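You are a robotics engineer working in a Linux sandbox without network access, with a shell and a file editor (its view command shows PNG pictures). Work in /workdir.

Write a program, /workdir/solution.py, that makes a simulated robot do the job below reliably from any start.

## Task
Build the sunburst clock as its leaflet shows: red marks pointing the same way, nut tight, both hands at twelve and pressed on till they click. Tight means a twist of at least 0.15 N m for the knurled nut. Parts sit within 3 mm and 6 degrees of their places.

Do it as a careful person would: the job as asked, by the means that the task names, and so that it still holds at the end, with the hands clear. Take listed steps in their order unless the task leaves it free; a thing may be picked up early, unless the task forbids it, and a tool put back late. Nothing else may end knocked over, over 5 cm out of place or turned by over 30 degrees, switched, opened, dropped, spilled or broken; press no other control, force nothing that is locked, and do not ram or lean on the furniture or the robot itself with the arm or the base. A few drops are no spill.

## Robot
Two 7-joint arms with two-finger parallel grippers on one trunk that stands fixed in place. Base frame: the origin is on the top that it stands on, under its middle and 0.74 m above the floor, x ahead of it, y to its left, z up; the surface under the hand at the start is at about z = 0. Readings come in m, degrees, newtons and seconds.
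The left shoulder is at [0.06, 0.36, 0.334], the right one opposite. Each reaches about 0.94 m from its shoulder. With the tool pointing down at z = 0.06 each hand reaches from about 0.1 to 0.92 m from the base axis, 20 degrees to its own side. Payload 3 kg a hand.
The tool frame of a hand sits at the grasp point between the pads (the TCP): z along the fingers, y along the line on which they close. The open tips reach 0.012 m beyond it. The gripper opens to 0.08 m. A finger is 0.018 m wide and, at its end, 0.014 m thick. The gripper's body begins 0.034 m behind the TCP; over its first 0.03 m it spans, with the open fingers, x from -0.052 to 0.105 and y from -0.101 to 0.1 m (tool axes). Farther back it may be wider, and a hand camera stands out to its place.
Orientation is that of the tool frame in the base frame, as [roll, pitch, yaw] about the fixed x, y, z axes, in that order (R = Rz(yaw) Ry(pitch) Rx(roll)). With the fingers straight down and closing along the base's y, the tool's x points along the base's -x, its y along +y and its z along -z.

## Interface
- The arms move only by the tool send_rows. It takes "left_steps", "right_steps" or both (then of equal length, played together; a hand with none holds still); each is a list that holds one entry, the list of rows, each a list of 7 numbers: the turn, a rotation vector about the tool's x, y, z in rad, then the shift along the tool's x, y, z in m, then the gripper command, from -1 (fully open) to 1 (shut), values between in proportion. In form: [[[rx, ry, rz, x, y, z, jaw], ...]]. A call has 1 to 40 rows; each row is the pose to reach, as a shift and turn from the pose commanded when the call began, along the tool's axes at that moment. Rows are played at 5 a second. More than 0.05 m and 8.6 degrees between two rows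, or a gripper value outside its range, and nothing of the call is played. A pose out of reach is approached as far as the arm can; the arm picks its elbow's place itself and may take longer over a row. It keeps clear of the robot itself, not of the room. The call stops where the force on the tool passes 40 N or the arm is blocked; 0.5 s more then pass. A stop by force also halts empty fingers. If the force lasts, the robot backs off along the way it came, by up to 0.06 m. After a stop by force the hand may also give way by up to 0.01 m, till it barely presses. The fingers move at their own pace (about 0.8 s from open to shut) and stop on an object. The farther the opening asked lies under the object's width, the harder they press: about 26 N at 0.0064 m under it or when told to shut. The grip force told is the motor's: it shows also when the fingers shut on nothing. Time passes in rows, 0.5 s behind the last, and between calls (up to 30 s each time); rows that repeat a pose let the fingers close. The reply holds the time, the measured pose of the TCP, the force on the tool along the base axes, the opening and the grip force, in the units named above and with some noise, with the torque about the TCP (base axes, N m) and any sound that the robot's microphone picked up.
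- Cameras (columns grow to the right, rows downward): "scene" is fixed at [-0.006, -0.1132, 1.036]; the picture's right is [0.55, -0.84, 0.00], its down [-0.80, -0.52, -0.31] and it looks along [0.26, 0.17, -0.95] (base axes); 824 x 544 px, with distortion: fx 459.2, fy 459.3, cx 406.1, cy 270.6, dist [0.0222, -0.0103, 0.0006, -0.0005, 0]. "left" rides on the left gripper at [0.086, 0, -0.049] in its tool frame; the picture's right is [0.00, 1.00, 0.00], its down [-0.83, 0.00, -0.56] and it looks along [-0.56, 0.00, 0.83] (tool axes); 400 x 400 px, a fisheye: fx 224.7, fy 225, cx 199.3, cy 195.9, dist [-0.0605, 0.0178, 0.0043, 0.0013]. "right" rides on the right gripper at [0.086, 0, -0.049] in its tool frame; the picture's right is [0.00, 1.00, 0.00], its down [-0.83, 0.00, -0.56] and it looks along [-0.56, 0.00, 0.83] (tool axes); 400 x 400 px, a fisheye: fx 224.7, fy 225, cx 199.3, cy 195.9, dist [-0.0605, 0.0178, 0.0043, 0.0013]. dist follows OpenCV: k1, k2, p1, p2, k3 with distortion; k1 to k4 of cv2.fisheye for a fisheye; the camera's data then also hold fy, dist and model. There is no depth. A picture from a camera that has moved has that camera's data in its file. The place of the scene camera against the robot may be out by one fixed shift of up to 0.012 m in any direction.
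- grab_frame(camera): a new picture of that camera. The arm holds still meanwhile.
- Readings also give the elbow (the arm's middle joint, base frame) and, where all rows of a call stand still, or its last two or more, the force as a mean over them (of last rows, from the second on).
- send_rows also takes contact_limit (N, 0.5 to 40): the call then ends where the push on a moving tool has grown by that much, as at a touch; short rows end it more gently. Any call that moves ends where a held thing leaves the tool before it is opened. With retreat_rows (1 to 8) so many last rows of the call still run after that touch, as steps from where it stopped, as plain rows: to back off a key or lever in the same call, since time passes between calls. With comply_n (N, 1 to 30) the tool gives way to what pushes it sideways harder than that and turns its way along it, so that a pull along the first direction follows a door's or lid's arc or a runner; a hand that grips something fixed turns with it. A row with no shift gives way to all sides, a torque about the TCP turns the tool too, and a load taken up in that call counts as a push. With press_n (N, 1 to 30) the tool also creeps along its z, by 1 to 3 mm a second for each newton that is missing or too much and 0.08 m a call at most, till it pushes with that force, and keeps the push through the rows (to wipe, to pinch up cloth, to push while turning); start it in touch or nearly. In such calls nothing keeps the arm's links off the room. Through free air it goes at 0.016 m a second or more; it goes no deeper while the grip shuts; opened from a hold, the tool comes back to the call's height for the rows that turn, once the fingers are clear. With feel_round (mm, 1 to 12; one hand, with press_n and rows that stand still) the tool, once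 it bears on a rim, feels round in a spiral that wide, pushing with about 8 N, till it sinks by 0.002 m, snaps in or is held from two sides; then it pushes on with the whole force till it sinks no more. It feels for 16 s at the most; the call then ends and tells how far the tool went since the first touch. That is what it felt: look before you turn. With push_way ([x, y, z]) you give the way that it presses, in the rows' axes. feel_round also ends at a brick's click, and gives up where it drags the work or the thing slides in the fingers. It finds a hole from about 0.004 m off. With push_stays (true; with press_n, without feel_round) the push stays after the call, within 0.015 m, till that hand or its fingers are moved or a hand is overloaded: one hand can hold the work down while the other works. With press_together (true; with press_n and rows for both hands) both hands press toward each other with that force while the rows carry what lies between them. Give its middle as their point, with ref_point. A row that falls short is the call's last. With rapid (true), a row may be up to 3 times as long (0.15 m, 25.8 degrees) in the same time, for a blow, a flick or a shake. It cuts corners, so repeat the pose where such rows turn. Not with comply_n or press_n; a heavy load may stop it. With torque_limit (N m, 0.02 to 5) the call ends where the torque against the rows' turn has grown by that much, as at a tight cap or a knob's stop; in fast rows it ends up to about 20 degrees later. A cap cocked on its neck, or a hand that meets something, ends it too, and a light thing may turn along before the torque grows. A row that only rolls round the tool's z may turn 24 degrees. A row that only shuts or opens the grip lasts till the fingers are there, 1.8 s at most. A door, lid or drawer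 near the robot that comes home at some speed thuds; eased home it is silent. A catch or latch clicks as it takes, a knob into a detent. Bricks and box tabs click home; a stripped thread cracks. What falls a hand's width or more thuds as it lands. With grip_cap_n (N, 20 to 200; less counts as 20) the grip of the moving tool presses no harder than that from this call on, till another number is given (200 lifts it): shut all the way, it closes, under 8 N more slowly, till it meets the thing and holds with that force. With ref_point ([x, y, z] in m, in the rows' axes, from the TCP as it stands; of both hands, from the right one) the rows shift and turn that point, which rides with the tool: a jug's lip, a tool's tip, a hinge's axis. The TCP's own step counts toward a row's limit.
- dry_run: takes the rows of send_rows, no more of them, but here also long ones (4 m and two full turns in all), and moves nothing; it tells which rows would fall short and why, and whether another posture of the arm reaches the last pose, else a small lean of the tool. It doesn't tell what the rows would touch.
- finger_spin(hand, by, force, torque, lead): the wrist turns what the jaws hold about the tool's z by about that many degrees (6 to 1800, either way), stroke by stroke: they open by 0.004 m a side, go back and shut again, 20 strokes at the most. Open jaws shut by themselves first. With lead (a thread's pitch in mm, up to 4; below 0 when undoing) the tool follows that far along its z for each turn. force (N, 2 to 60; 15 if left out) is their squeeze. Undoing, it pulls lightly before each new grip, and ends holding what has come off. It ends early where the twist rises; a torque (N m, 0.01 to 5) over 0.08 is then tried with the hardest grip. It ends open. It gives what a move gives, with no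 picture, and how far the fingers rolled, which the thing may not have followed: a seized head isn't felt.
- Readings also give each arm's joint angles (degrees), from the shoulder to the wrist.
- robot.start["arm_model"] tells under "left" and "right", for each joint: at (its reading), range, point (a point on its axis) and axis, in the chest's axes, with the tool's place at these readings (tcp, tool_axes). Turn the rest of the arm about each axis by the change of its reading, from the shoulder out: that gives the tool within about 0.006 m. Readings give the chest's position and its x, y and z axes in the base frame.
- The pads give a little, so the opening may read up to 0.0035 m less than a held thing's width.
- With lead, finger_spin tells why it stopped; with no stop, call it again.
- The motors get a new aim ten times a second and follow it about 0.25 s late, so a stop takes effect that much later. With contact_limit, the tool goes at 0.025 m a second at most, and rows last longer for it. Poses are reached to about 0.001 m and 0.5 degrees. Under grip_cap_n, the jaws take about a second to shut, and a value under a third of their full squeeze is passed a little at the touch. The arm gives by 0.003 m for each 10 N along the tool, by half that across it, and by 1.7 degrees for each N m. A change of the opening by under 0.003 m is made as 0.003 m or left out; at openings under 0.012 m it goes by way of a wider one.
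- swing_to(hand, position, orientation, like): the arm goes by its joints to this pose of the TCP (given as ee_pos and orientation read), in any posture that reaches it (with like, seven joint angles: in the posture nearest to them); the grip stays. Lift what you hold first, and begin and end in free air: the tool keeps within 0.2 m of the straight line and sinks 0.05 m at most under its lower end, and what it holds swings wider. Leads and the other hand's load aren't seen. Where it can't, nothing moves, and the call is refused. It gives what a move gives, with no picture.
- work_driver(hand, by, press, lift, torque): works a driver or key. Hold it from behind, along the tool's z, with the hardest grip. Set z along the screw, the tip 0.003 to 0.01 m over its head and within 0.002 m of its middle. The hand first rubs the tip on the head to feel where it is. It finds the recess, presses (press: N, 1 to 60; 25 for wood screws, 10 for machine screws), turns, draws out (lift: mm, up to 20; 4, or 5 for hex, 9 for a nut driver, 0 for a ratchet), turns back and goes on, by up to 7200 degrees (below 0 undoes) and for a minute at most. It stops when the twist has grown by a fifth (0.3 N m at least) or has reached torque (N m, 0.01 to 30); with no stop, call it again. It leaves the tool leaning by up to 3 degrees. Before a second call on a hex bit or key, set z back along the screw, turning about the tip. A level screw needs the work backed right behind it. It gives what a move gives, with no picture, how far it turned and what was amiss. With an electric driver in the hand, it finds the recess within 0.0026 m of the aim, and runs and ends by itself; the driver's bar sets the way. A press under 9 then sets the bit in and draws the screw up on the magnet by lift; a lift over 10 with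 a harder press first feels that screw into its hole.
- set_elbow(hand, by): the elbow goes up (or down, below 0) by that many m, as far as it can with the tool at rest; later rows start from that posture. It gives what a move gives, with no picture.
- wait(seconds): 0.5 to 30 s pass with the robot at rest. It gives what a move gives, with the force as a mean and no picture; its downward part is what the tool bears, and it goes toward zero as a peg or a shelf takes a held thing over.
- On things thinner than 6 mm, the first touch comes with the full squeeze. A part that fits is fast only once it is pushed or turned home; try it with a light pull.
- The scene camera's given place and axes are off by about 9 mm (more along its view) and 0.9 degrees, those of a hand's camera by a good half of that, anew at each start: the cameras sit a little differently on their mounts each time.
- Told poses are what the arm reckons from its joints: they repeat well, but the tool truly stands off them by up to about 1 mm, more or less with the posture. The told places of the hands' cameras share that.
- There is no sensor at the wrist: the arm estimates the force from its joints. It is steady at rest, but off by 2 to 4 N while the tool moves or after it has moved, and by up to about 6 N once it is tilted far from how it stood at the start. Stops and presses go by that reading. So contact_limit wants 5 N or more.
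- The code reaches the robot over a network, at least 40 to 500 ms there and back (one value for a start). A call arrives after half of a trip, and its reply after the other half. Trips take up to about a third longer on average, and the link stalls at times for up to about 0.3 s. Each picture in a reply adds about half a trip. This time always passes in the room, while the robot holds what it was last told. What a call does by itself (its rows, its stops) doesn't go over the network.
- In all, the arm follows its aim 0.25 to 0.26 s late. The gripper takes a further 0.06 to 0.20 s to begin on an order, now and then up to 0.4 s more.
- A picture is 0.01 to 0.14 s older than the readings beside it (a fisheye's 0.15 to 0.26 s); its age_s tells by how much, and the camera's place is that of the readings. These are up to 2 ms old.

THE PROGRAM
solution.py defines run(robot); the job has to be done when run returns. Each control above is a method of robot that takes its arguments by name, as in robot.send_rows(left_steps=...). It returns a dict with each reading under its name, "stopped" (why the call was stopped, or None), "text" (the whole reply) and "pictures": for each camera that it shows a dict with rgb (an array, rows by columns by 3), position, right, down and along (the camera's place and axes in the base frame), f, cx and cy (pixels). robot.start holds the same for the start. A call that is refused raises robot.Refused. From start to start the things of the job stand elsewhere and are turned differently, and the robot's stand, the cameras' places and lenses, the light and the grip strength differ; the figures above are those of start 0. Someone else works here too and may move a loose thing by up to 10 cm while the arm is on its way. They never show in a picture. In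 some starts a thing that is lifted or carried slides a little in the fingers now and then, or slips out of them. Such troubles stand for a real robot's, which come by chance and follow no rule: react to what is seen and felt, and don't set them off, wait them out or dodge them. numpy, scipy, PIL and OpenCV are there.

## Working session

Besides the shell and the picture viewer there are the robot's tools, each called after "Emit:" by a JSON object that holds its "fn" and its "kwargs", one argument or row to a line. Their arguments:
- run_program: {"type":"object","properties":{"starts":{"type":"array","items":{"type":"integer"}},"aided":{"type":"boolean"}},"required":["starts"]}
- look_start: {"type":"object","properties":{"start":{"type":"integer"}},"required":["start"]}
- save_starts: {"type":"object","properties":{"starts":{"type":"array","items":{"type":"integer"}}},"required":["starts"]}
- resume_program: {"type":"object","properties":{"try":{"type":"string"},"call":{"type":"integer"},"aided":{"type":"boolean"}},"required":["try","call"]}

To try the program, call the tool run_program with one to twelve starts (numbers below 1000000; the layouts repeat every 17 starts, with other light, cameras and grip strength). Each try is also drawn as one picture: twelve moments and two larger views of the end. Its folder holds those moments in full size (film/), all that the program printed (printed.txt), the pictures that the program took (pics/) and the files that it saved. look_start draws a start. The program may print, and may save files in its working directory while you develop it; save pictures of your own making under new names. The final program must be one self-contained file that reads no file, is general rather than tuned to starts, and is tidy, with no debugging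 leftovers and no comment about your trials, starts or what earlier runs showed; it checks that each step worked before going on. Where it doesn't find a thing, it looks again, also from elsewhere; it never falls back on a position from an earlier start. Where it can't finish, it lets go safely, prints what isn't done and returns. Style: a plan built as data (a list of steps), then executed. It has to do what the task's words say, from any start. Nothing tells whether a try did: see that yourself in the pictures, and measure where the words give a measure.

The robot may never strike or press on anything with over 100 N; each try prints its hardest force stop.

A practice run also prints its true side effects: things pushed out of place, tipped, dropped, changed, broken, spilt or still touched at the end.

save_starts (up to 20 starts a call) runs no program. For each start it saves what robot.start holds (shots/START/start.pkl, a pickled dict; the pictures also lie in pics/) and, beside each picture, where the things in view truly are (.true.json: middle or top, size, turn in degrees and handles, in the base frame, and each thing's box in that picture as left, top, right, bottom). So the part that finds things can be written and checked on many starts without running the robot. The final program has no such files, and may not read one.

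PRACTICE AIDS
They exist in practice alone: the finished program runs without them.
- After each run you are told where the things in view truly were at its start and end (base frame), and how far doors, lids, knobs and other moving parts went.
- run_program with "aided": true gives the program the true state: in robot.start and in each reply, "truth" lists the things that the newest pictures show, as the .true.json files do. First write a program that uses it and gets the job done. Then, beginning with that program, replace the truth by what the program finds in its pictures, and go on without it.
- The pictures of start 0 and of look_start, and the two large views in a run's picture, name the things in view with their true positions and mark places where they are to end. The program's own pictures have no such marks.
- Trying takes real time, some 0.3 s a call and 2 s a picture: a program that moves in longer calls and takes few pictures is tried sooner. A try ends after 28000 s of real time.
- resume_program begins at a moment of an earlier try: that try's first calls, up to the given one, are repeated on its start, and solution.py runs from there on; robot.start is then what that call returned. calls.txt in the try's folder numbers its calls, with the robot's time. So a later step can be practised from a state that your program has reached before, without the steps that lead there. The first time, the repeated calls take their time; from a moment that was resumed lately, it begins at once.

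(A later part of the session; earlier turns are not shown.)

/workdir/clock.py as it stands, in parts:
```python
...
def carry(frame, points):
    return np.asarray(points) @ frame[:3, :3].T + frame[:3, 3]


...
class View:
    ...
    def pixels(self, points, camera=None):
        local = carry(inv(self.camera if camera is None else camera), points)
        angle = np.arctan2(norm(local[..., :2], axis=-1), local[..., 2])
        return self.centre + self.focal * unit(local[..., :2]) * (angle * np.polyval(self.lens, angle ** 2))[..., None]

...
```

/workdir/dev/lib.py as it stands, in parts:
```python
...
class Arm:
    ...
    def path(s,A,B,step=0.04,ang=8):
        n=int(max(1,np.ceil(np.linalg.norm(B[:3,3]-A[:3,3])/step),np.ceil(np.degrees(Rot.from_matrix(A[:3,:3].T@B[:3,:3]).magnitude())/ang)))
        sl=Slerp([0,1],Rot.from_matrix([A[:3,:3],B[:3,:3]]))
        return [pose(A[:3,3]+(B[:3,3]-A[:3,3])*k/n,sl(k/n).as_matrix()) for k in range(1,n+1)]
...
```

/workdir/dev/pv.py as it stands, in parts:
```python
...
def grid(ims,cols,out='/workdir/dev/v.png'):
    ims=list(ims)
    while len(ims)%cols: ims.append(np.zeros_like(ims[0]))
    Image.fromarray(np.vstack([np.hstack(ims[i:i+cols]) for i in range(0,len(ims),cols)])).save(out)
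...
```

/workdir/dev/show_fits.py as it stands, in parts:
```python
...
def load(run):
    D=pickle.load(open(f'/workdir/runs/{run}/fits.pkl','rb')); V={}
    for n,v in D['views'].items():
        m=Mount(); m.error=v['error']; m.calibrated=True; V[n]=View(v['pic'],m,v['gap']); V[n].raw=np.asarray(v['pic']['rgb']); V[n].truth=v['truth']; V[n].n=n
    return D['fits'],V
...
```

```bash
cd /workdir; awk '/== 11/,0' runs/060_start108/log.txt | cut -c1-230 | head -150
```

```text
== 11 minute hand at twelve call 521 t=846.6 real=1945
choice ('left', 'cost 9.1 drawback 3.6 yaw -165 tilt 10 x -0 open 23 parked 45.0', array([  60.,   49.,   19.,   87.,   -8.,   53., -120.]), array([ 204.7 , -309.77,    0.45]))
choice ('left', 'cost 5.2 drawback 2.5 yaw -100 tilt 10 x -0 open 18 parked -50.0', array([ 48.,  46.,  31., 100., -22.,  36., -46.]), array([ 204.7 , -309.77,    0.45]))
   fit#528 recognise minute hand q=0.84 n=63 d=[-1.42  0.64 -0.26  0.01  0.01  0.21] at=[ 205.54 -311.09    0.18]
   fit#528 recognise minute hand q=0.86 n=63 d=[ 0.58  0.16 -0.19  0.01  0.03 -2.21] at=[ 205.62 -311.11    0.25]
   fit#528 recognise minute hand q=0.17 n=70 d=[ 0.07 -0.95  0.01  0.   -0.01  3.09] at=[ 180.23 -295.6     0.46]
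   fit#528 recognise hour hand q=0.38 n=50 d=[-1.29  0.58 -0.07 -0.01 -0.01 -1.45] at=[ 205.46 -310.96    0.37]
   fit#528 recognise hour hand q=0.42 n=50 d=[ 0.72  0.11 -0.02 -0.01 -0.   -2.06] at=[ 205.53 -310.97    0.43]
   fit#528 recognise hour hand q=0.29 n=56 d=[ 2.97  0.   -0.07 -0.01  0.02  0.32] at=[ 186.13 -297.98    0.38]
 #529 approach l {'contact_limit': 8.0} z=31.2 F=[-0.5, 1.1, -0.3] T=0.07 gap=0.0228/0.1 
   fit#531 approach minute hand q=0.80 n=59 d=[ 0.25 -0.13  0.01 -0.02  0.16  0.35] at=[ 205.48 -310.87    0.26]
 #532 feel_height l {'contact_limit': 7.0} z=17.9 F=[-2.0, 1.3, 1.2] T=0.19 gap=0.0228/0.1 
 #533 feel_height l {'contact_limit': 6.0} z=13.4 F=[-2.0, 1.9, 1.8] T=0.13 gap=0.0229/0.2 ['stopped in row 15 (left hand): the force on the tool changed by as much as was asked; the commanded pose now l']
 #534 feel_height l {'press_n': 4} z=13.3 F=[-2.0, 2.8, 4.1] T=0.15 gap=0.023/0.4 
   fit#531 take minute hand q=0.82 n=122 d=[ 0.71  0.24  0.   -0.    0.01 -0.11] at=[ 204.75 -310.69   -0.43]
 #536 close_on l {'contact_limit': 7.0} z=14.1 F=[-0.8, 0.0, 0.7] T=0.05 gap=0.0228/0.1 
   fit#539 take minute hand q=0.69 n=29 d=[ 1.25  0.28  0.    0.02  0.05 -0.75] at=[ 203.55 -310.25   -0.43]
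 #542 carry_over l {} z=141.8 F=[-1.9, 0.3, 0.9] T=0.24 gap=0.0/20.9 ['heard: thud', 'stopped (left hand): the held thing left the tool; the commanded pose is now the measured one']
   fit#555 seek_back clock back q=0.50 n=82 d=[-0.34 -2.76  0.37 -0.08 -0.08  0.81] at=[342.23 101.38   0.37]
   fit#555 seek_back clock back q=0.16 n=110 d=[-1.35 -0.05  0.33  0.01  0.03 -2.99] at=[302.23 136.53   0.33]
   fit#555 seek_back clock back q=0.19 n=53 d=[-5.98 -3.08 -0.77  0.05 -0.08  2.56] at=[329.6  155.61  -0.77]
   fit#555 seek_back clock back q=0.50 n=82 d=[ 0.04 -0.15  0.05 -0.07 -0.05 -0.01] at=[342.28 101.24   0.42]
   fit#555 candidates minute hand q=0.75 n=140 d=[ 1.25 -1.61  1.01  0.04 -0.09  2.74] at=[389.54 -54.33   1.01]
   fit#555 candidates minute hand q=0.46 n=67 d=[ 0.33  0.84  0.01  0.01 -0.01 -3.81] at=[300.37  54.75  18.01]
   fit#555 candidates minute hand q=0.46 n=67 d=[ 2.03 -0.19  0.05  0.   -0.01 -1.36] at=[298.88  48.74  28.05]
   fit#555 candidates minute hand q=0.55 n=69 d=[ 0.81 -3.09  0.06 -0.    0.    6.46] at=[265.46  73.92  28.06]
   fit#555 candidates minute hand q=0.53 n=70 d=[-0.8   1.42 -0.   -0.   -0.02 -1.53] at=[281.85  65.22  38.  ]
   fit#555 candidates minute hand q=0.48 n=67 d=[ 0.63  2.27  0.01 -0.    0.01 -7.43] at=[296.92  42.51  38.01]
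   fit#555 candidates minute hand q=0.54 n=70 d=[-0.74  1.82  0.04 -0.04  0.01 -4.6 ] at=[222.65  74.6   38.04]
   fit#555 candidates minute hand q=0.49 n=70 d=[ 2.12 -0.67  0.04 -0.   -0.01  3.29] at=[281.37  57.88  48.04]
   fit#555 candidates minute hand q=0.51 n=70 d=[ 2.86 -1.1  -0.06 -0.03  0.01 -1.08] at=[225.95  67.25  47.94]
choice ('right', 'cost 1.1 drawback 0.0 yaw 0 tilt 0 x 0 open 23 parked -50.0', array([ 29.,  15.,  12., 146., -10.,  19., -37.]), array([389.54, -54.33,   1.01]))
   fit#559 recognise minute hand q=0.87 n=70 d=[-0.62 -0.84 -0.3   0.    0.    0.2 ] at=[388.74 -53.67   0.71]
   fit#559 recognise minute hand q=0.87 n=70 d=[-0.69  0.66 -0.29  0.    0.   -0.52] at=[388.73 -53.67   0.71]
   fit#559 recognise minute hand q=0.32 n=66 d=[-1.66  2.32 -0.05 -0.03 -0.01 -6.27] at=[385.63 -79.86   0.96]
   fit#559 recognise hour hand q=0.48 n=56 d=[-0.4  -0.77 -0.11  0.01  0.04 -0.29] at=[388.79 -53.89   0.9 ]
   fit#559 recognise hour hand q=0.48 n=56 d=[-0.43  0.69 -0.09 -0.    0.04 -1.17] at=[388.74 -53.91   0.92]
   fit#559 recognise hour hand q=0.19 n=52 d=[ 1.31  0.69 -0.03 -0.    0.   -0.87] at=[387.43 -76.99   0.98]
 #560 approach r {'contact_limit': 8.0} z=29.7 F=[-1.4, -1.3, 1.3] T=0.07 gap=0.0234/0.0 
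   fit#562 approach minute hand q=0.79 n=70 d=[-0.73  0.14  0.24 -0.01 -0.01 -0.12] at=[388.92 -52.94   0.95]
 #563 feel_height r {'contact_limit': 7.0} z=16.2 F=[-0.8, -1.7, 0.8] T=0.01 gap=0.0234/0.0 
 #564 feel_height r {'contact_limit': 6.0} z=12.4 F=[-1.0, -1.3, 1.0] T=0.04 gap=0.0234/0.0 ['stopped in row 15 (right hand): the force on the tool changed by as much as was asked; the commanded pose now ']
 #565 feel_height r {'press_n': 4} z=12.4 F=[-1.7, -2.1, 3.4] T=0.04 gap=0.0233/0.0 
   fit#562 take minute hand q=0.76 n=140 d=[-0.23 -0.1   0.   -0.   -0.    0.09] at=[388.83 -52.71   0.23]
 #567 close_on r {'contact_limit': 7.0} z=12.4 F=[-1.1, -1.1, 0.5] T=0.05 gap=0.0234/0.0 
 #568 close_on r {'contact_limit': 7.0} z=14.9 F=[-0.4, -0.1, -0.5] T=-0.07 gap=0.0234/0.1 
   fit#571 take minute hand q=0.51 n=68 d=[-1.04 -0.17  0.   -0.02  0.06  0.3 ] at=[388.72 -51.67   0.23]
   fit#571 recognise minute hand q=0.57 n=68 d=[-0.45 -0.13  0.83 -0.02  0.04  0.22] at=[388.73 -52.25   1.06]
   fit#571 recognise minute hand q=0.61 n=69 d=[-0.43 -0.18  0.83 -0.01  0.04 -0.26] at=[388.68 -52.28   1.06]
   fit#571 take minute hand q=0.51 n=68 d=[-0.63  0.01  0.   -0.02  0.07  0.  ] at=[388.72 -51.64   0.23]
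   fit#575 fit_held minute hand q=0.51 n=59 d=[ 0.02 -0.04  0.01 -0.01  0.03  0.13] at=[-1.83  0.15 14.17]
   fit#575 fit_held minute hand q=0.64 n=59 d=[ 2.   -0.14  1.57 -0.69 -2.39  0.14] at=[ 0.13  0.23 12.6 ]
   fit#575 fit_held minute hand q=0.64 n=58 d=[ 5.93 -0.19 -3.08 -0.18 -0.51  0.2 ] at=[-0.91  0.24 13.22]
   fit#575 fit_held minute hand q=0.51 n=59 d=[ 4.55 -0.13  3.86 -0.29  1.66  0.16] at=[-2.32  0.18 14.29]
   fit#575 fit_held minute hand q=0.64 n=59 d=[ 2.85 -0.06 -1.79 -0.74 -3.62 -0.04] at=[ 1.    0.14 11.95]
   fit#575 fit_held minute hand q=0.60 n=58 d=[ 1.08 -0.19  4.73 -1.17 -1.09  0.24] at=[-0.8   0.28 13.44]
   fit#575 fit_held minute hand q=0.67 n=58 d=[-0.85  0.16 -0.89 -0.19 -5.27 -0.34] at=[ 2.3  -0.04 11.07]
   fit#575 fit_held minute hand q=0.62 n=60 d=[-2.42 -0.19  5.64 -0.61 -3.62  0.25] at=[ 0.69  0.32 12.55]
   fit#575 fit_held minute hand q=0.33 n=54 d=[ 0.17 -0.19 -0.26 -0.76 -1.48  0.61] at=[-4.84  0.3  12.57]
   fit#575 fit_held minute hand q=0.43 n=54 d=[ 1.45 -0.03  0.17 -0.16 -5.19 -0.39] at=[-2.82  0.12 13.31]
   fit#575 fit_held minute hand q=0.53 n=53 d=[ 1.8  -0.07  0.97 -0.44 -1.69 -0.47] at=[-1.49  0.16 12.98]
   fit#575 fit_held minute hand q=0.51 n=57 d=[ 0.75 -0.05  0.28 -0.14 -2.46 -0.07] at=[-1.92  0.14 13.69]
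   fit#575 fit_held minute hand q=0.66 n=58 d=[ 2.87  0.05  2.28 -0.26  2.69 -0.19] at=[ 1.53  0.03 11.7 ]
   fit#575 fit_held minute hand q=0.59 n=61 d=[ 2.07 -0.32  1.57 -1.05  8.29  0.69] at=[ 1.47  0.41 12.36]
   fit#575 fit_held minute hand q=0.48 n=65 d=[ 1.43 -0.66  1.16 -3.87  9.02  2.06] at=[ 1.65  0.75 12.75]
   fit#575 fit_held minute hand q=0.20 n=51 d=[ 0.83 -0.67  0.78 -1.27  3.56  0.36] at=[ 1.99  0.76 13.12]
   fit#575 fit_held minute hand q=0.38 n=64 d=[0.89 0.67 0.85 2.71 1.57 5.54] at=[-1.14  0.03 13.32]
   fit#575 fit_held minute hand q=0.38 n=64 d=[0.27 0.9  0.34 2.51 0.59 1.81] at=[-1.78 -0.08 13.84]
   fit#575 fit_held minute hand q=0.28 n=69 d=[0.63 0.35 0.79 1.53 3.41 1.82] at=[-1.26  0.1  13.39]
   fit#575 fit_held minute hand q=0.66 n=58 d=[ 1.83 -0.22  1.41 -1.23 -2.14 -7.73] at=[ 0.01  0.31 12.75]
   fit#575 fit_held minute hand q=0.66 n=58 d=[ 1.84 -0.13  1.45 -0.19 -2.11  8.13] at=[-0.05  0.21 12.71]
   fit#575 fit_held minute hand q=0.30 n=67 d=[ 1.11 -0.03  1.11  1.01  4.58  3.08] at=[-0.76 -0.09 13.06]
   fit#575 fit_held minute hand q=0.34 n=65 d=[ 0.82 -0.38  0.83 -0.48  3.2  -5.66] at=[-1.14  0.01 13.35]
   fit#575 fit_held minute hand q=0.38 n=65 d=[ 0.61 -0.53  0.62 -0.15  3.13 -0.14] at=[-1.39 -0.13 13.55]
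   fit#575 see_back clock back q=0.78 n=302 d=[-0.33 -1.59  0.29  0.2   0.01  0.  ] at=[342.07  99.63   0.71]
 #576 lower r {'contact_limit': 8.0} z=72.5 F=[-0.4, -0.8, 0.6] T=0.02 gap=0.0112/26.9 
   fit#578 fit_held minute hand q=0.63 n=35 d=[0.08 0.02 0.   0.   0.06 0.08] at=[ 2.37 -0.06 11.06]
   fit#578 see_back clock back q=0.83 n=230 d=[ 0.01 -0.02  0.51 -0.02 -0.05  0.04] at=[342.08  99.61   1.23]
 #585 lower r {'contact_limit': 6.0} z=70.3 F=[-0.3, -1.7, 0.6] T=0.11 gap=0.0112/27.1 ['stopped in row 4 (right hand): the force on the tool changed by as much as was asked; the commanded pose now l']
   offset [-0.07  0.13  8.28  0.12 -0.07  0.13]
 #586 lower r {'press_n': 8} z=70.2 F=[-1.8, -3.7, 7.5] T=0.11 gap=0.011/27.2 
   fit#589 fit_held minute hand q=0.57 n=35 d=[ 0.    0.    0.07  0.06  1.82 -0.3 ] at=[ 2.37 -0.06 11.  ]
   fit#589 fit_held minute hand q=0.62 n=34 d=[-0.26  0.11 -0.07  0.65  2.49 -0.43] at=[ 2.12 -0.16 11.16]
   fit#589 fit_held minute hand q=0.42 n=36 d=[ 1.27 -0.64 -1.21  0.49  0.91  0.9 ] at=[-1.25  0.58  8.14]
   fit#589 fit_held minute hand q=0.56 n=34 d=[ 0.55 -0.14  0.52  0.54  2.51  0.39] at=[-2.13  0.08 14.49]
   fit#589 fit_held minute hand q=0.57 n=37 d=[ 0.18 -0.06 -3.6  -0.47  0.77 -0.18] at=[ 2.9   0.02 10.63]
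   fit#589 fit_held minute hand q=0.79 n=33 d=[-1.26  0.18  3.02  3.18  3.47 -0.49] at=[ 0.83 -0.24 12.18]
   fit#589 fit_held minute hand q=0.43 n=37 d=[-2.27  0.1  -1.81 -1.89 -0.4  -0.7 ] at=[ 5.29 -0.13  9.09]
   fit#589 fit_held minute hand q=0.44 n=34 d=[-2.3  -0.22  3.44  0.13 -3.91 -0.05] at=[ 4.76  0.16 11.86]
   fit#589 fit_held minute hand q=0.46 n=37 d=[-0.83 -0.1  -0.    0.55 -3.85 -0.98] at=[-0.35  0.05 11.49]
   fit#589 fit_held minute hand q=0.68 n=37 d=[-1.23 -0.13 -0.68  0.69 -2.64 -0.87] at=[-0.46  0.08 12.02]
   fit#589 fit_held minute hand q=0.62 n=37 d=[-1.55 -0.06 -0.96  0.69 -0.19 -0.71] at=[-0.26  0.01 12.26]
   fit#589 fit_held minute hand q=0.62 n=37 d=[-1.83  0.04 -1.23  1.17 -0.79 -0.38] at=[ 0.04 -0.08 12.51]
   fit#589 fit_held minute hand q=0.44 n=34 d=[-1.24  0.02 -1.24  0.55  2.16 -0.53] at=[ 1.86 -0.07 12.2 ]
   fit#589 fit_held minute hand q=0.41 n=32 d=[-0.32 -0.43 -1.35  0.57 -1.32  0.99] at=[ 3.32  0.38 11.66]
   fit#589 fit_held minute hand q=0.45 n=20 d=[ 0.55 -0.8  -1.58 -0.13  0.55  0.  ] at=[ 4.68  0.74 10.93]
   fit#589 fit_held minute hand q=0.37 n=19 d=[ 0.7   0.57 -1.73  0.03  2.29  0.03] at=[ 5.24 -0.63 10.29]
   fit#589 fit_held minute hand q=0.23 n=62 d=[-0.74 -0.39 -0.72  3.34 -0.07  5.33] at=[ 1.63 -0.62 11.85]
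   fit#589 fit_held minute hand q=0.31 n=59 d=[-0.36 -0.38 -0.46  2.68  2.45  3.46] at=[ 2.01 -0.54 11.56]
   fit#589 fit_held minute hand q=0.27 n=51 d=[-1.04 -0.95 -0.39 -1.36  4.47 -5.69] at=[ 1.58  0.49 11.55]
   fit#589 fit_held minute hand q=0.59 n=37 d=[-0.54 -0.29 -0.24  0.05  1.8  -8.15] at=[ 1.88 -0.02 11.35]
   fit#589 fit_held minute hand q=0.38 n=48 d=[-1.01  0.25 -0.54  0.31  3.87 -2.06] at=[ 1.45 -0.1  11.69]
   fit#589 fit_held minute hand q=0.38 n=47 d=[-1.24  0.42 -0.61  0.86  4.61  5.74] at=[ 1.28 -0.12 11.79]
   fit#589 fit_held minute hand q=0.26 n=61 d=[ 0.07  0.2  -0.15 -2.07  2.39 -5.45] at=[ 2.35  0.76 11.21]
   fit#589 fit_held minute hand q=0.22 n=60 d=[-0.12  0.34 -0.45 -2.7   1.15 -4.07] at=[ 2.16  0.88 11.53]
   fit#589 see_back clock back q=0.79 n=224 d=[ 0.36  0.01 -0.01 -0.01  0.06 -0.02] at=[342.44  99.64   1.22]
   offset [-1.27  0.8   7.27  3.31  3.24 -0.35]
   offset [-1.27  0.8   7.27  3.31  3.24 -0.35]
 #593 lower r {'contact_limit': 6.0} z=68.4 F=[-0.7, -1.2, 1.3] T=-0.06 gap=0.011/26.9 ['stopped in row 7 (right hand): the force on the tool changed by as much as was asked; the commanded pose now l']
   offset [ 0.61  0.77  5.42 -0.1   0.35 -0.4 ]
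 #594 lower r {'press_n': 8} z=65.0 F=[-3.0, -3.1, 9.6] T=0.15 gap=0.011/27.0 
   fit#597 fit_held minute hand q=0.58 n=33 d=[-0.   -0.02 -0.21 -0.01  0.83 -0.18] at=[ 2.39 -0.04 11.28]
   fit#597 fit_held minute hand q=0.67 n=33 d=[-0.69 -0.39 -0.64 -0.39  1.74  0.35] at=[ 1.75  0.34 11.77]
   fit#597 fit_held minute hand q=0.37 n=38 d=[-0.56  0.38  3.6   0.15  0.85 -0.94] at=[-3.53 -0.45  3.54]
   fit#597 fit_held minute hand q=0.69 n=32 d=[ 1.54 -0.08  1.36  0.36  5.95  0.01] at=[-1.22  0.   13.56]
   fit#597 fit_held minute hand q=0.54 n=35 d=[ 0.92  0.13 -3.12 -0.72 -0.4  -0.42] at=[ 3.59 -0.18 10.08]
   fit#597 fit_held minute hand q=0.66 n=32 d=[-1.09 -0.42  2.79 -1.13  2.37  0.41] at=[ 1.02  0.36 12.39]
   fit#597 fit_held minute hand q=0.57 n=35 d=[-2.03  0.13 -1.69 -1.13 -2.69 -0.51] at=[ 5.52 -0.17  8.94]
   fit#597 fit_held minute hand q=0.56 n=32 d=[-2.88 -0.37  3.09 -0.51 -3.63  0.21] at=[ 4.21  0.31 12.27]
   fit#597 fit_held minute hand q=0.71 n=35 d=[-4.21 -0.17 -3.74 -0.47 -0.07  0.57] at=[-5.04  0.16 13.33]
   fit#597 fit_held minute hand q=0.65 n=37 d=[-2.   -0.13 -1.44  0.2  -1.71  1.09] at=[-1.43  0.09 12.5 ]
   fit#597 fit_held minute hand q=0.74 n=35 d=[-3.88 -0.15 -3.15 -0.23 -2.82  0.24] at=[-2.94  0.13 13.99]
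   fit#597 fit_held minute hand q=0.80 n=35 d=[-2.71 -0.28 -1.66  0.09 -0.31  0.27] at=[-0.86  0.24 12.91]
   fit#597 fit_held minute hand q=0.57 n=35 d=[ 1.83 -0.03 -0.15  1.8   5.06 -0.28] at=[ 4.59 -0.04 10.42]
   fit#597 fit_held minute hand q=0.32 n=22 d=[-1.14 -0.19 -0.14 -0.31 -0.89 -0.47] at=[ 2.12  0.14 10.84]
   fit#597 fit_held minute hand q=0.41 n=17 d=[-0.07  1.25 -1.5  -0.12 -0.64 -0.  ] at=[ 4.09 -1.31 11.18]
   fit#597 fit_held minute hand q=0.27 n=15 d=[-0.13  0.21 -1.53 -0.34  0.77 -0.01] at=[ 4.46 -0.26 10.64]
   fit#597 fit_held minute hand q=0.19 n=58 d=[-0.01 -0.93 -0.35  2.39  1.1   1.87] at=[ 2.5  -0.53 11.4 ]
   fit#597 fit_held minute hand q=0.14 n=56 d=[ 0.53 -1.28  0.14  1.31  3.91  0.11] at=[ 3.14 -0.06 10.87]
   fit#597 fit_held minute hand q=0.20 n=51 d=[ 0.37 -0.83 -0.11  0.88  3.3   0.76] at=[ 2.86 -0.01 11.13]
   fit#597 fit_held minute hand q=0.62 n=32 d=[-0.74 -0.68 -0.68 -1.41  1.82 -7.56] at=[ 1.78  0.38 11.81]
   fit#597 fit_held minute hand q=0.24 n=42 d=[0.55 0.39 0.02 1.   4.25 2.55] at=[ 2.95 -0.04 10.99]
   fit#597 fit_held minute hand q=0.22 n=51 d=[ 0.85  0.59  0.26 -1.23  4.65 -1.04] at=[ 3.25  0.24 10.73]
   fit#597 fit_held minute hand q=0.23 n=57 d=[ 0.48  0.39  0.02 -1.86  2.04 -7.3 ] at=[ 2.78  0.74 11.  ]
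   fit#597 fit_held minute hand q=0.23 n=56 d=[ 0.39  1.08  0.1  -2.07  3.42 -0.98] at=[ 2.94  0.48 10.94]
   fit#597 see_back clock back q=0.80 n=220 d=[ 0.81  0.31  0.08  0.06 -0.06  0.03] at=[343.22 100.01   1.31]
   offset [-1.59 -0.16  1.35 -3.18  4.6   0.17]
   fit#601 see_back clock back q=0.84 n=226 d=[-0.18 -0.14 -0.02 -0.01  0.02 -0.04] at=[343.06  99.85   1.29]
   fit#601 seen_on_clock minute hand q=0.91 n=35 d=[-1.14 -0.16 -1.31 -1.3  -1.88  0.23] at=[341.81  99.54  49.28]
   fit#601 seen_on_clock minute hand q=0.89 n=36 d=[-1.13 -0.18 -1.29 -2.18 -1.82 -4.62] at=[341.84  99.42  49.3 ]
   fit#601 seen_on_clock minute hand q=0.89 n=36 d=[-1.08 -0.25 -1.29 -1.18 -1.95  5.22] at=[341.85  99.55  49.3 ]
   on clock minute hand 0.3 []
   fit#605 see_back clock back q=0.76 n=315 d=[ 0.18  0.1  -0.44  0.07  0.04  0.  ] at=[343.23  99.96   0.85]
 #606 stand_on_axis r {'contact_limit': 8.0} z=86.4 F=[0.7, -0.5, 1.0] T=0.05 gap=0.0062/0.1 
 #614 click_home r {'contact_limit': 6.0} z=69.9 F=[-0.2, -2.0, 1.0] T=-0.04 gap=0.0062/0.0 ['stopped in row 12 (right hand): the force on the tool changed by as much as was asked; the commanded pose now ']
 #615 click_home r {'press_n': 10} z=69.6 F=[-2.1, -4.6, 10.4] T=-0.01 gap=0.0066/1.1 
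 #616 click_home r {'press_n': 14} z=69.6 F=[-2.3, -4.7, 14.4] T=0.01 gap=0.0067/1.0 
 #617 click_home r {'press_n': 18} z=69.5 F=[-3.4, -6.5, 19.4] T=-0.01 gap=0.0067/1.1 
 #618 click_home r {'press_n': 24} z=69.5 F=[-4.6, -7.8, 24.2] T=-0.04 gap=0.0067/0.8 
 #619 click_home r {'press_n': 30} z=69.5 F=[-5.4, -8.5, 30.8] T=-0.03 gap=0.007/2.0 
```

View /workdir/runs/060_start108/film.png

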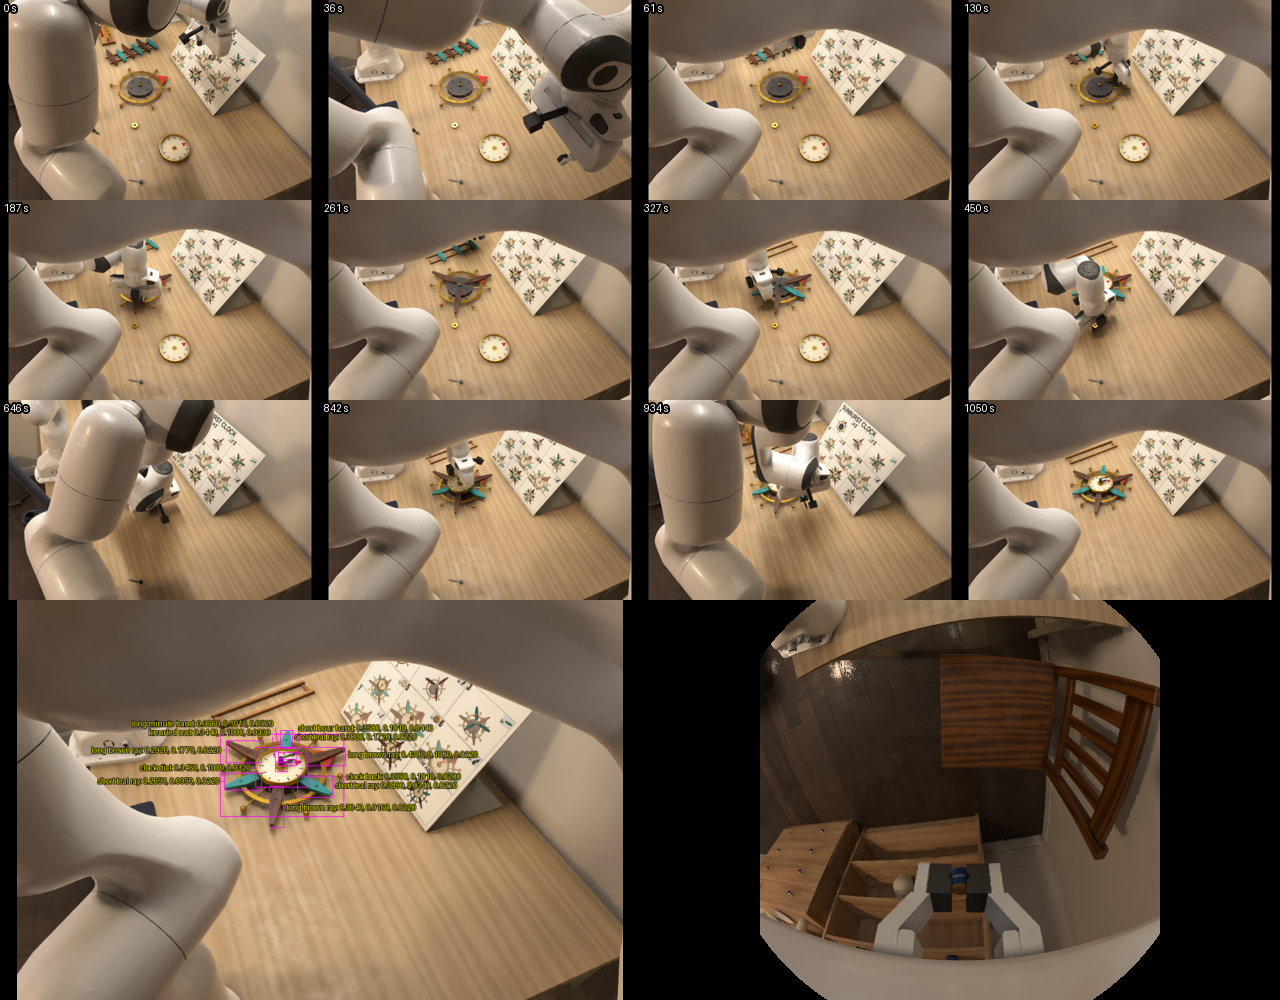

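```bash
cd /workdir; awk '/== 11/,0' runs/060_start108/log.txt | cut -c1-200 | tail -n +151 | grep -v fit_held; cat dev/show_fits.py; ls runs/060_start108/pics | tail -12
```

```text
   fit#623 see_back clock back q=0.79 n=254 d=[ 0.39  0.07  0.39 -0.1   0.   -0.03] at=[343.62 100.06   1.24]
   fit#623 seen_on_clock minute hand q=0.70 n=13 d=[-0.21  0.17 -0.42  0.71  0.98  0.  ] at=[343.79 100.02  50.11]
   on clock minute hand 0.6 []
   fit#628 see_back clock back q=0.75 n=300 d=[-0.    0.29 -0.69 -0.07  0.22 -0.01] at=[343.6  100.35   0.55]
 #629 stand_on_axis r {'contact_limit': 8.0} z=85.8 F=[-0.1, -1.2, 0.8] T=-0.04 gap=0.0062/0.1 
 #635 click_home r {'contact_limit': 6.0} z=69.8 F=[0.0, -1.7, 3.4] T=-0.01 gap=0.0064/0.0 
 #636 click_home r {'press_n': 10} z=69.8 F=[-1.7, -4.2, 11.2] T=-0.02 gap=0.0067/0.9 
 #637 click_home r {'press_n': 14} z=69.8 F=[-1.4, -3.0, 12.6] T=0.03 gap=0.0068/1.8 
 #638 click_home r {'press_n': 18} z=69.8 F=[-2.1, -4.9, 17.8] T=-0.05 gap=0.0068/1.7 
 #639 click_home r {'press_n': 24} z=69.8 F=[-3.7, -7.6, 25.0] T=-0.06 gap=0.0068/2.7 
 #640 click_home r {'press_n': 30} z=69.8 F=[-4.8, -9.1, 29.8] T=-0.06 gap=0.0068/1.4 
   fit#644 see_back clock back q=0.87 n=241 d=[ 0.31  0.38  0.37  0.05 -0.05 -0.01] at=[343.88 100.76   0.91]
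   fit#644 seen_on_clock minute hand q=0.68 n=19 d=[0.62 0.09 0.49 1.65 0.6  4.16] at=[344.51 100.97  49.4 ]
   fit#644 seen_on_clock minute hand q=0.81 n=16 d=[ 0.6  -0.14  0.45  0.81  1.25  1.57] at=[344.54 100.8   49.37]
   fit#644 seen_on_clock minute hand q=0.84 n=14 d=[ 0.6  -0.28  0.48  0.27  0.93  0.63] at=[344.59 100.73  49.39]
   fit#644 seen_on_clock minute hand q=0.91 n=14 d=[ 0.64 -0.51  0.51 -0.88  0.03 -2.05] at=[344.74 100.6   49.42]
   fit#644 seen_on_clock minute hand q=0.77 n=12 d=[ 0.53 -0.39  0.44  0.09  0.66 -0.  ] at=[344.59 100.71  49.36]
   fit#644 seen_on_clock minute hand q=0.77 n=12 d=[ 0.46 -0.42  0.44  0.33  0.7   0.  ] at=[344.55 100.71  49.35]
   fit#644 seen_on_clock minute hand q=0.77 n=12 d=[ 0.35 -0.52  0.56  0.16  0.36  0.  ] at=[344.55 100.61  49.47]
   fit#644 seen_on_clock minute hand q=0.84 n=12 d=[ 0.71  0.59  0.23 -0.34  0.42  0.9 ] at=[344.85 100.8   49.15]
   fit#644 seen_on_clock minute hand q=0.70 n=10 d=[ 0.52  0.33  0.39 -0.46  0.89 -0.  ] at=[344.54 100.75  49.3 ]
   fit#644 seen_on_clock minute hand q=0.70 n=10 d=[ 0.57  0.22  0.41 -0.24  1.2   0.  ] at=[344.54 100.69  49.32]
   fit#644 seen_on_clock minute hand q=0.70 n=11 d=[0.71 0.44 0.43 0.86 0.45 2.52] at=[344.75 100.9   49.35]
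   fit#644 seen_on_clock minute hand q=0.84 n=14 d=[ 0.63  0.13  0.4  -0.46  1.18 -0.04] at=[344.57 100.69  49.31]
   fit#644 seen_on_clock minute hand q=0.91 n=14 d=[ 0.57 -0.04  0.38 -1.2   1.76 -2.52] at=[344.49 100.59  49.29]
   fit#644 seen_on_clock minute hand q=0.75 n=16 d=[ 0.65 -0.16  0.46 -1.43  0.38 -3.64] at=[344.56 100.51  49.38]
   fit#644 seen_on_clock minute hand q=0.71 n=48 d=[ 1.42 -0.12  0.75 -1.1  -8.16  4.58] at=[345.35 100.61  49.66]
   on clock minute hand None []
   fit#647 see_back clock back q=0.81 n=280 d=[-0.27 -0.26 -0.11  0.19  0.05  0.09] at=[343.63 100.47   0.8 ]
   fit#647 seen_on_clock minute hand q=0.73 n=44 d=[ 1.43  0.38  0.89  0.34 -4.04 -0.63] at=[345.13 100.78  49.68]
   fit#647 seen_on_clock minute hand q=0.74 n=43 d=[ 1.46  0.06  0.84 -0.71 -4.12 -5.36] at=[345.16 100.59  49.64]
   fit#647 seen_on_clock minute hand q=0.75 n=44 d=[ 1.37  0.79  0.89  0.45 -3.9   9.08] at=[345.16 100.95  49.69]
   fit#647 seen_on_clock minute hand q=0.73 n=44 d=[ 1.42  0.62  0.89  0.18 -3.94  4.13] at=[345.16 100.91  49.69]
   on clock minute hand -0.4 []
== 12 rays' rest in its place call 647 t=1042.3 real=2199
== 13 hands clear call 647 t=1042.3 real=2199
== end call 649 t=1049.9 real=2204
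import sys; sys.path[:0]=['/workdir','/workdir/dev']
from pv import *
import pickle
SN={x.name:x for x in(BACK,DIAL,NUT,BROWN_RAY,TEAL_RAY,HOUR_HAND,MINUTE_HAND)}
def load(run):
    D=pickle.load(open(f'/workdir/runs/{run}/fits.pkl','rb')); V={}
    for n,v in D['views'].items():
        m=Mount(); m.error=v['error']; m.calibrated=True; V[n]=View(v['pic'],m,v['gap']); V[n].raw=np.asarray(v['pic']['rgb']); V[n].truth=v['truth']; V[n].n=n
    return D['fits'],V
def pic(f,V,s=4,crop=120,k=-1):
    v=V[f['views'][k]]; where=(v.tool if f['held'] else np.eye(4))@f['pose']
    m=match_edges(v,SN[f['shape']],where,1.5,[Thing(SN[n],p) for n,p in f['covers'][k]])
    im=overlay(v,m,where,s,crop); cv2.putText(im,f"{v.n} {f['shape']} {f['q']:.2f}",(4,16),0,.55,(255,255,0),1); return im
if __name__=='__main__':
    F,V=load(sys.argv[1]); name=sys.argv[2]; s=int(sys.argv[3]); crop=int(sys.argv[4]); want=list(map(int,sys.argv[5:]))
    last={f['views'][-1]:f for f in F if name in f['shape'] and (not want or f['views'][-1] in want)}
    grid([pic(f,V,s,crop) for f in list(last.values())[:16]],4)
652_right.json
652_right.png
656_right.json
656_right.png
675_right.json
675_right.png
680_right.json
680_right.png
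697_right.json
697_right.png
700_right.json
700_right.png
```

```bash
cd /workdir; python - <<'E'
import sys; sys.path[:0]=['/workdir','/workdir/dev']
from show_fits import *
F,V=load('060_start108')
last={f['views'][-1]:f for f in F if 'minute' in f['shape'] and f['who']in('approach','take','seen_on_clock')or (f['shape']=='minute hand' and f['who']=='recognise' and f['q']>.85)}
print(last.keys())
ims=[]
for n in (528,531,539,559,562,571,601,647):
    v=V[n]; f=last[n]
    c=v.pixels(carry(f['pose'],(0.018,0,0.004)))
    x,y=int(c[0]),int(c[1]); r=55
    im=cv2.copyMakeBorder(v.raw,r,r,r,r,cv2.BORDER_CONSTANT)[y:y+2*r,x:x+2*r]
    im=cv2.resize(im,(400,400),interpolation=cv2.INTER_CUBIC); cv2.putText(im,str(n),(4,16),0,.55,(255,255,0),1); ims.append(im)
grid(ims,4)
E
```

```text
dict_keys([528, 531, 539, 559, 562, 571, 601, 623, 644, 647])
```

View /workdir/dev/v.png

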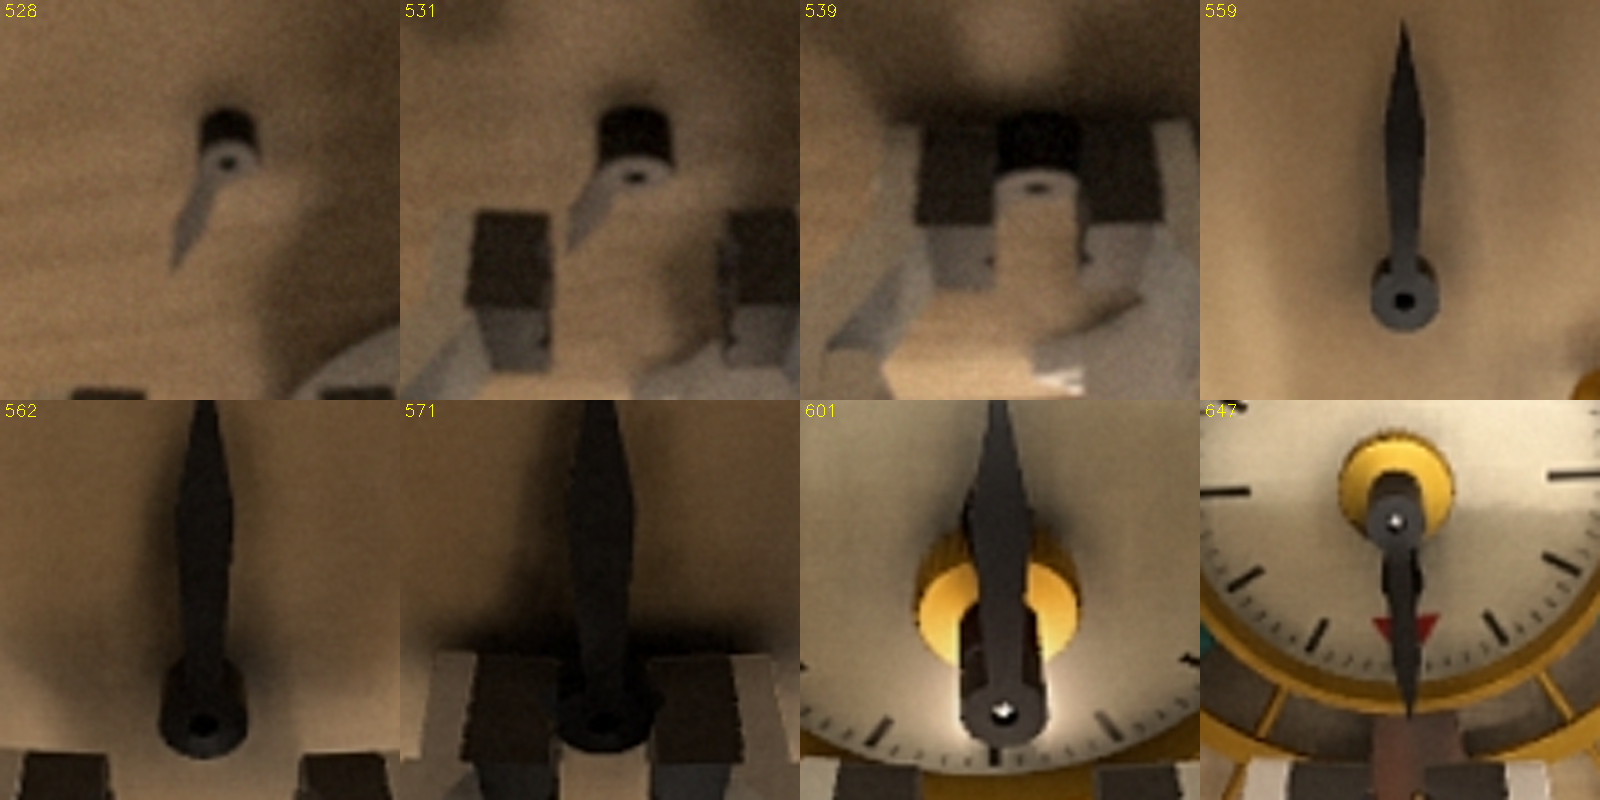

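```bash
cd /workdir; ls -d runs/*/ | wc -l; for d in runs/*/; do if grep -q "slipped out" $d/printed.txt 2>/dev/null && ! grep -q DROP $d/printed.txt; then echo "$d: $(grep 'slipped out' $d/printed.txt | sed 's/.*the \(.*\) slipped.*/\1/' | tr '\n' ';')"; fi; done; echo; grep -h "seek_near.*hand" runs/*/log.txt | cut -c1-220 | head -40; grep -c . /dev/null; grep -h "^DROP.*hand" runs/*/log.txt
```

```text
124
runs/048_start18/: minute hand;
runs/050_start31/: long brown ray;nut;
runs/051_start39/: long brown ray;
runs/056_start22/: short teal ray;
runs/058_start46/: short teal ray;
runs/060_start108/: minute hand;

   seek_near hour hand [292. -17.] [390.7 116.6  47.9] (93, 0) [([0.281, -0.037, 0.005], -138.0, 90)]
   seek_near hour hand [391. 117.] False False [([0.281, -0.037, 0.005], -138.0, 90)]
   seek_near hour hand [291. -27.] [406.7  52.2  48. ] (41, 0) [([0.281, -0.037, 0.005], -138.0, 90)]
   seek_near hour hand [407.  52.] False False [([0.281, -0.037, 0.005], -138.0, 90)]
   seek_near hour hand [291. -27.] [313.8  81.8  18.1] (3, 0) [([0.281, -0.037, 0.005], -138.0, 90)]
   seek_near hour hand [314.  82.] [388.3 100.2  37.9] (4, 0) [([0.281, -0.037, 0.005], -138.0, 90)]
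   seek_near hour hand [388. 100.] False False [([0.281, -0.037, 0.005], -138.0, 90)]
   seek_near hour hand [291. -27.] [415.9  70.4  27.8] (35, 0) [([0.281, -0.037, 0.005], -138.0, 90)]
   seek_near hour hand [416.  70.] False False [([0.281, -0.037, 0.005], -138.0, 90)]
   seek_near hour hand [291. -27.] False False [([0.281, -0.037, 0.005], -138.0, 90)]
   seek_near hour hand [274. -38.] False False [([0.281, -0.037, 0.005], -138.0, 90)]
   seek_near hour hand [440.  95.] False False [([0.281, -0.037, 0.005], -138.0, 90)]
   seek_near hour hand [338. 139.] False False [([0.281, -0.037, 0.005], -138.0, 90)]
   seek_near hour hand [ 420. -250.] False False [([0.281, -0.037, 0.005], -138.0, 90)]
   seek_near hour hand [420. 250.] False False [([0.281, -0.037, 0.005], -138.0, 90)]
   seek_near hour hand [ 420. -500.] False False [([0.281, -0.037, 0.005], -138.0, 90)]
   seek_near hour hand [420.   0.] False False [([0.281, -0.037, 0.005], -138.0, 90)]
   seek_near hour hand [420. 500.] False False [([0.281, -0.037, 0.005], -138.0, 90)]
   seek_near hour hand [ 180. -250.] False False [([0.281, -0.037, 0.005], -138.0, 90)]
   seek_near hour hand [180. 250.] False False [([0.281, -0.037, 0.005], -138.0, 90)]
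   seek_near hour hand [ 180. -500.] False False [([0.281, -0.037, 0.005], -138.0, 90)]
   seek_near hour hand [180.   0.] False False [([0.281, -0.037, 0.005], -138.0, 90)]
   seek_near hour hand [180. 500.] False False [([0.281, -0.037, 0.005], -138.0, 90)]
   seek_near hour hand [416.  70.] False False [([0.281, -0.037, 0.005], -138.0, 90)]
   seek_near hour hand [291. -27.] False False [([0.281, -0.037, 0.005], -138.0, 90)]
   seek_near hour hand [272. -39.] False False [([0.281, -0.037, 0.005], -138.0, 90)]
   seek_near hour hand [388.  20.] False False [([0.281, -0.037, 0.005], -138.0, 90)]
   seek_near hour hand [339. 140.] False False [([0.281, -0.037, 0.005], -138.0, 90)]
   seek_near hour hand [ 420. -250.] False False [([0.281, -0.037, 0.005], -138.0, 90)]
   seek_near hour hand [420. 250.] False False [([0.281, -0.037, 0.005], -138.0, 90)]
   seek_near hour hand [ 420. -500.] False False [([0.281, -0.037, 0.005], -138.0, 90)]
   seek_near hour hand [420.   0.] False False [([0.281, -0.037, 0.005], -138.0, 90)]
   seek_near hour hand [420. 500.] False False [([0.281, -0.037, 0.005], -138.0, 90)]
   seek_near hour hand [ 180. -250.] False False [([0.281, -0.037, 0.005], -138.0, 90)]
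   seek_near hour hand [180. 250.] False False [([0.281, -0.037, 0.005], -138.0, 90)]
   seek_near hour hand [ 180. -500.] False False [([0.281, -0.037, 0.005], -138.0, 90)]
   seek_near hour hand [180.   0.] False False [([0.281, -0.037, 0.005], -138.0, 90)]
   seek_near hour hand [180. 500.] False False [([0.281, -0.037, 0.005], -138.0, 90)]
   seek_near hour hand [416.  70.] False False [([0.281, -0.037, 0.005], -138.0, 90)]
   seek_near hour hand [291. -27.] False False [([0.281, -0.037, 0.005], -138.0, 90)]
0
DROP 9 hour hand mode 1 [292. -17. 106.]
DROP 9 hour hand mode 2 [293.  65.  99.]
DROP 9 hour hand mode 1 [190. -99.  72.]
```

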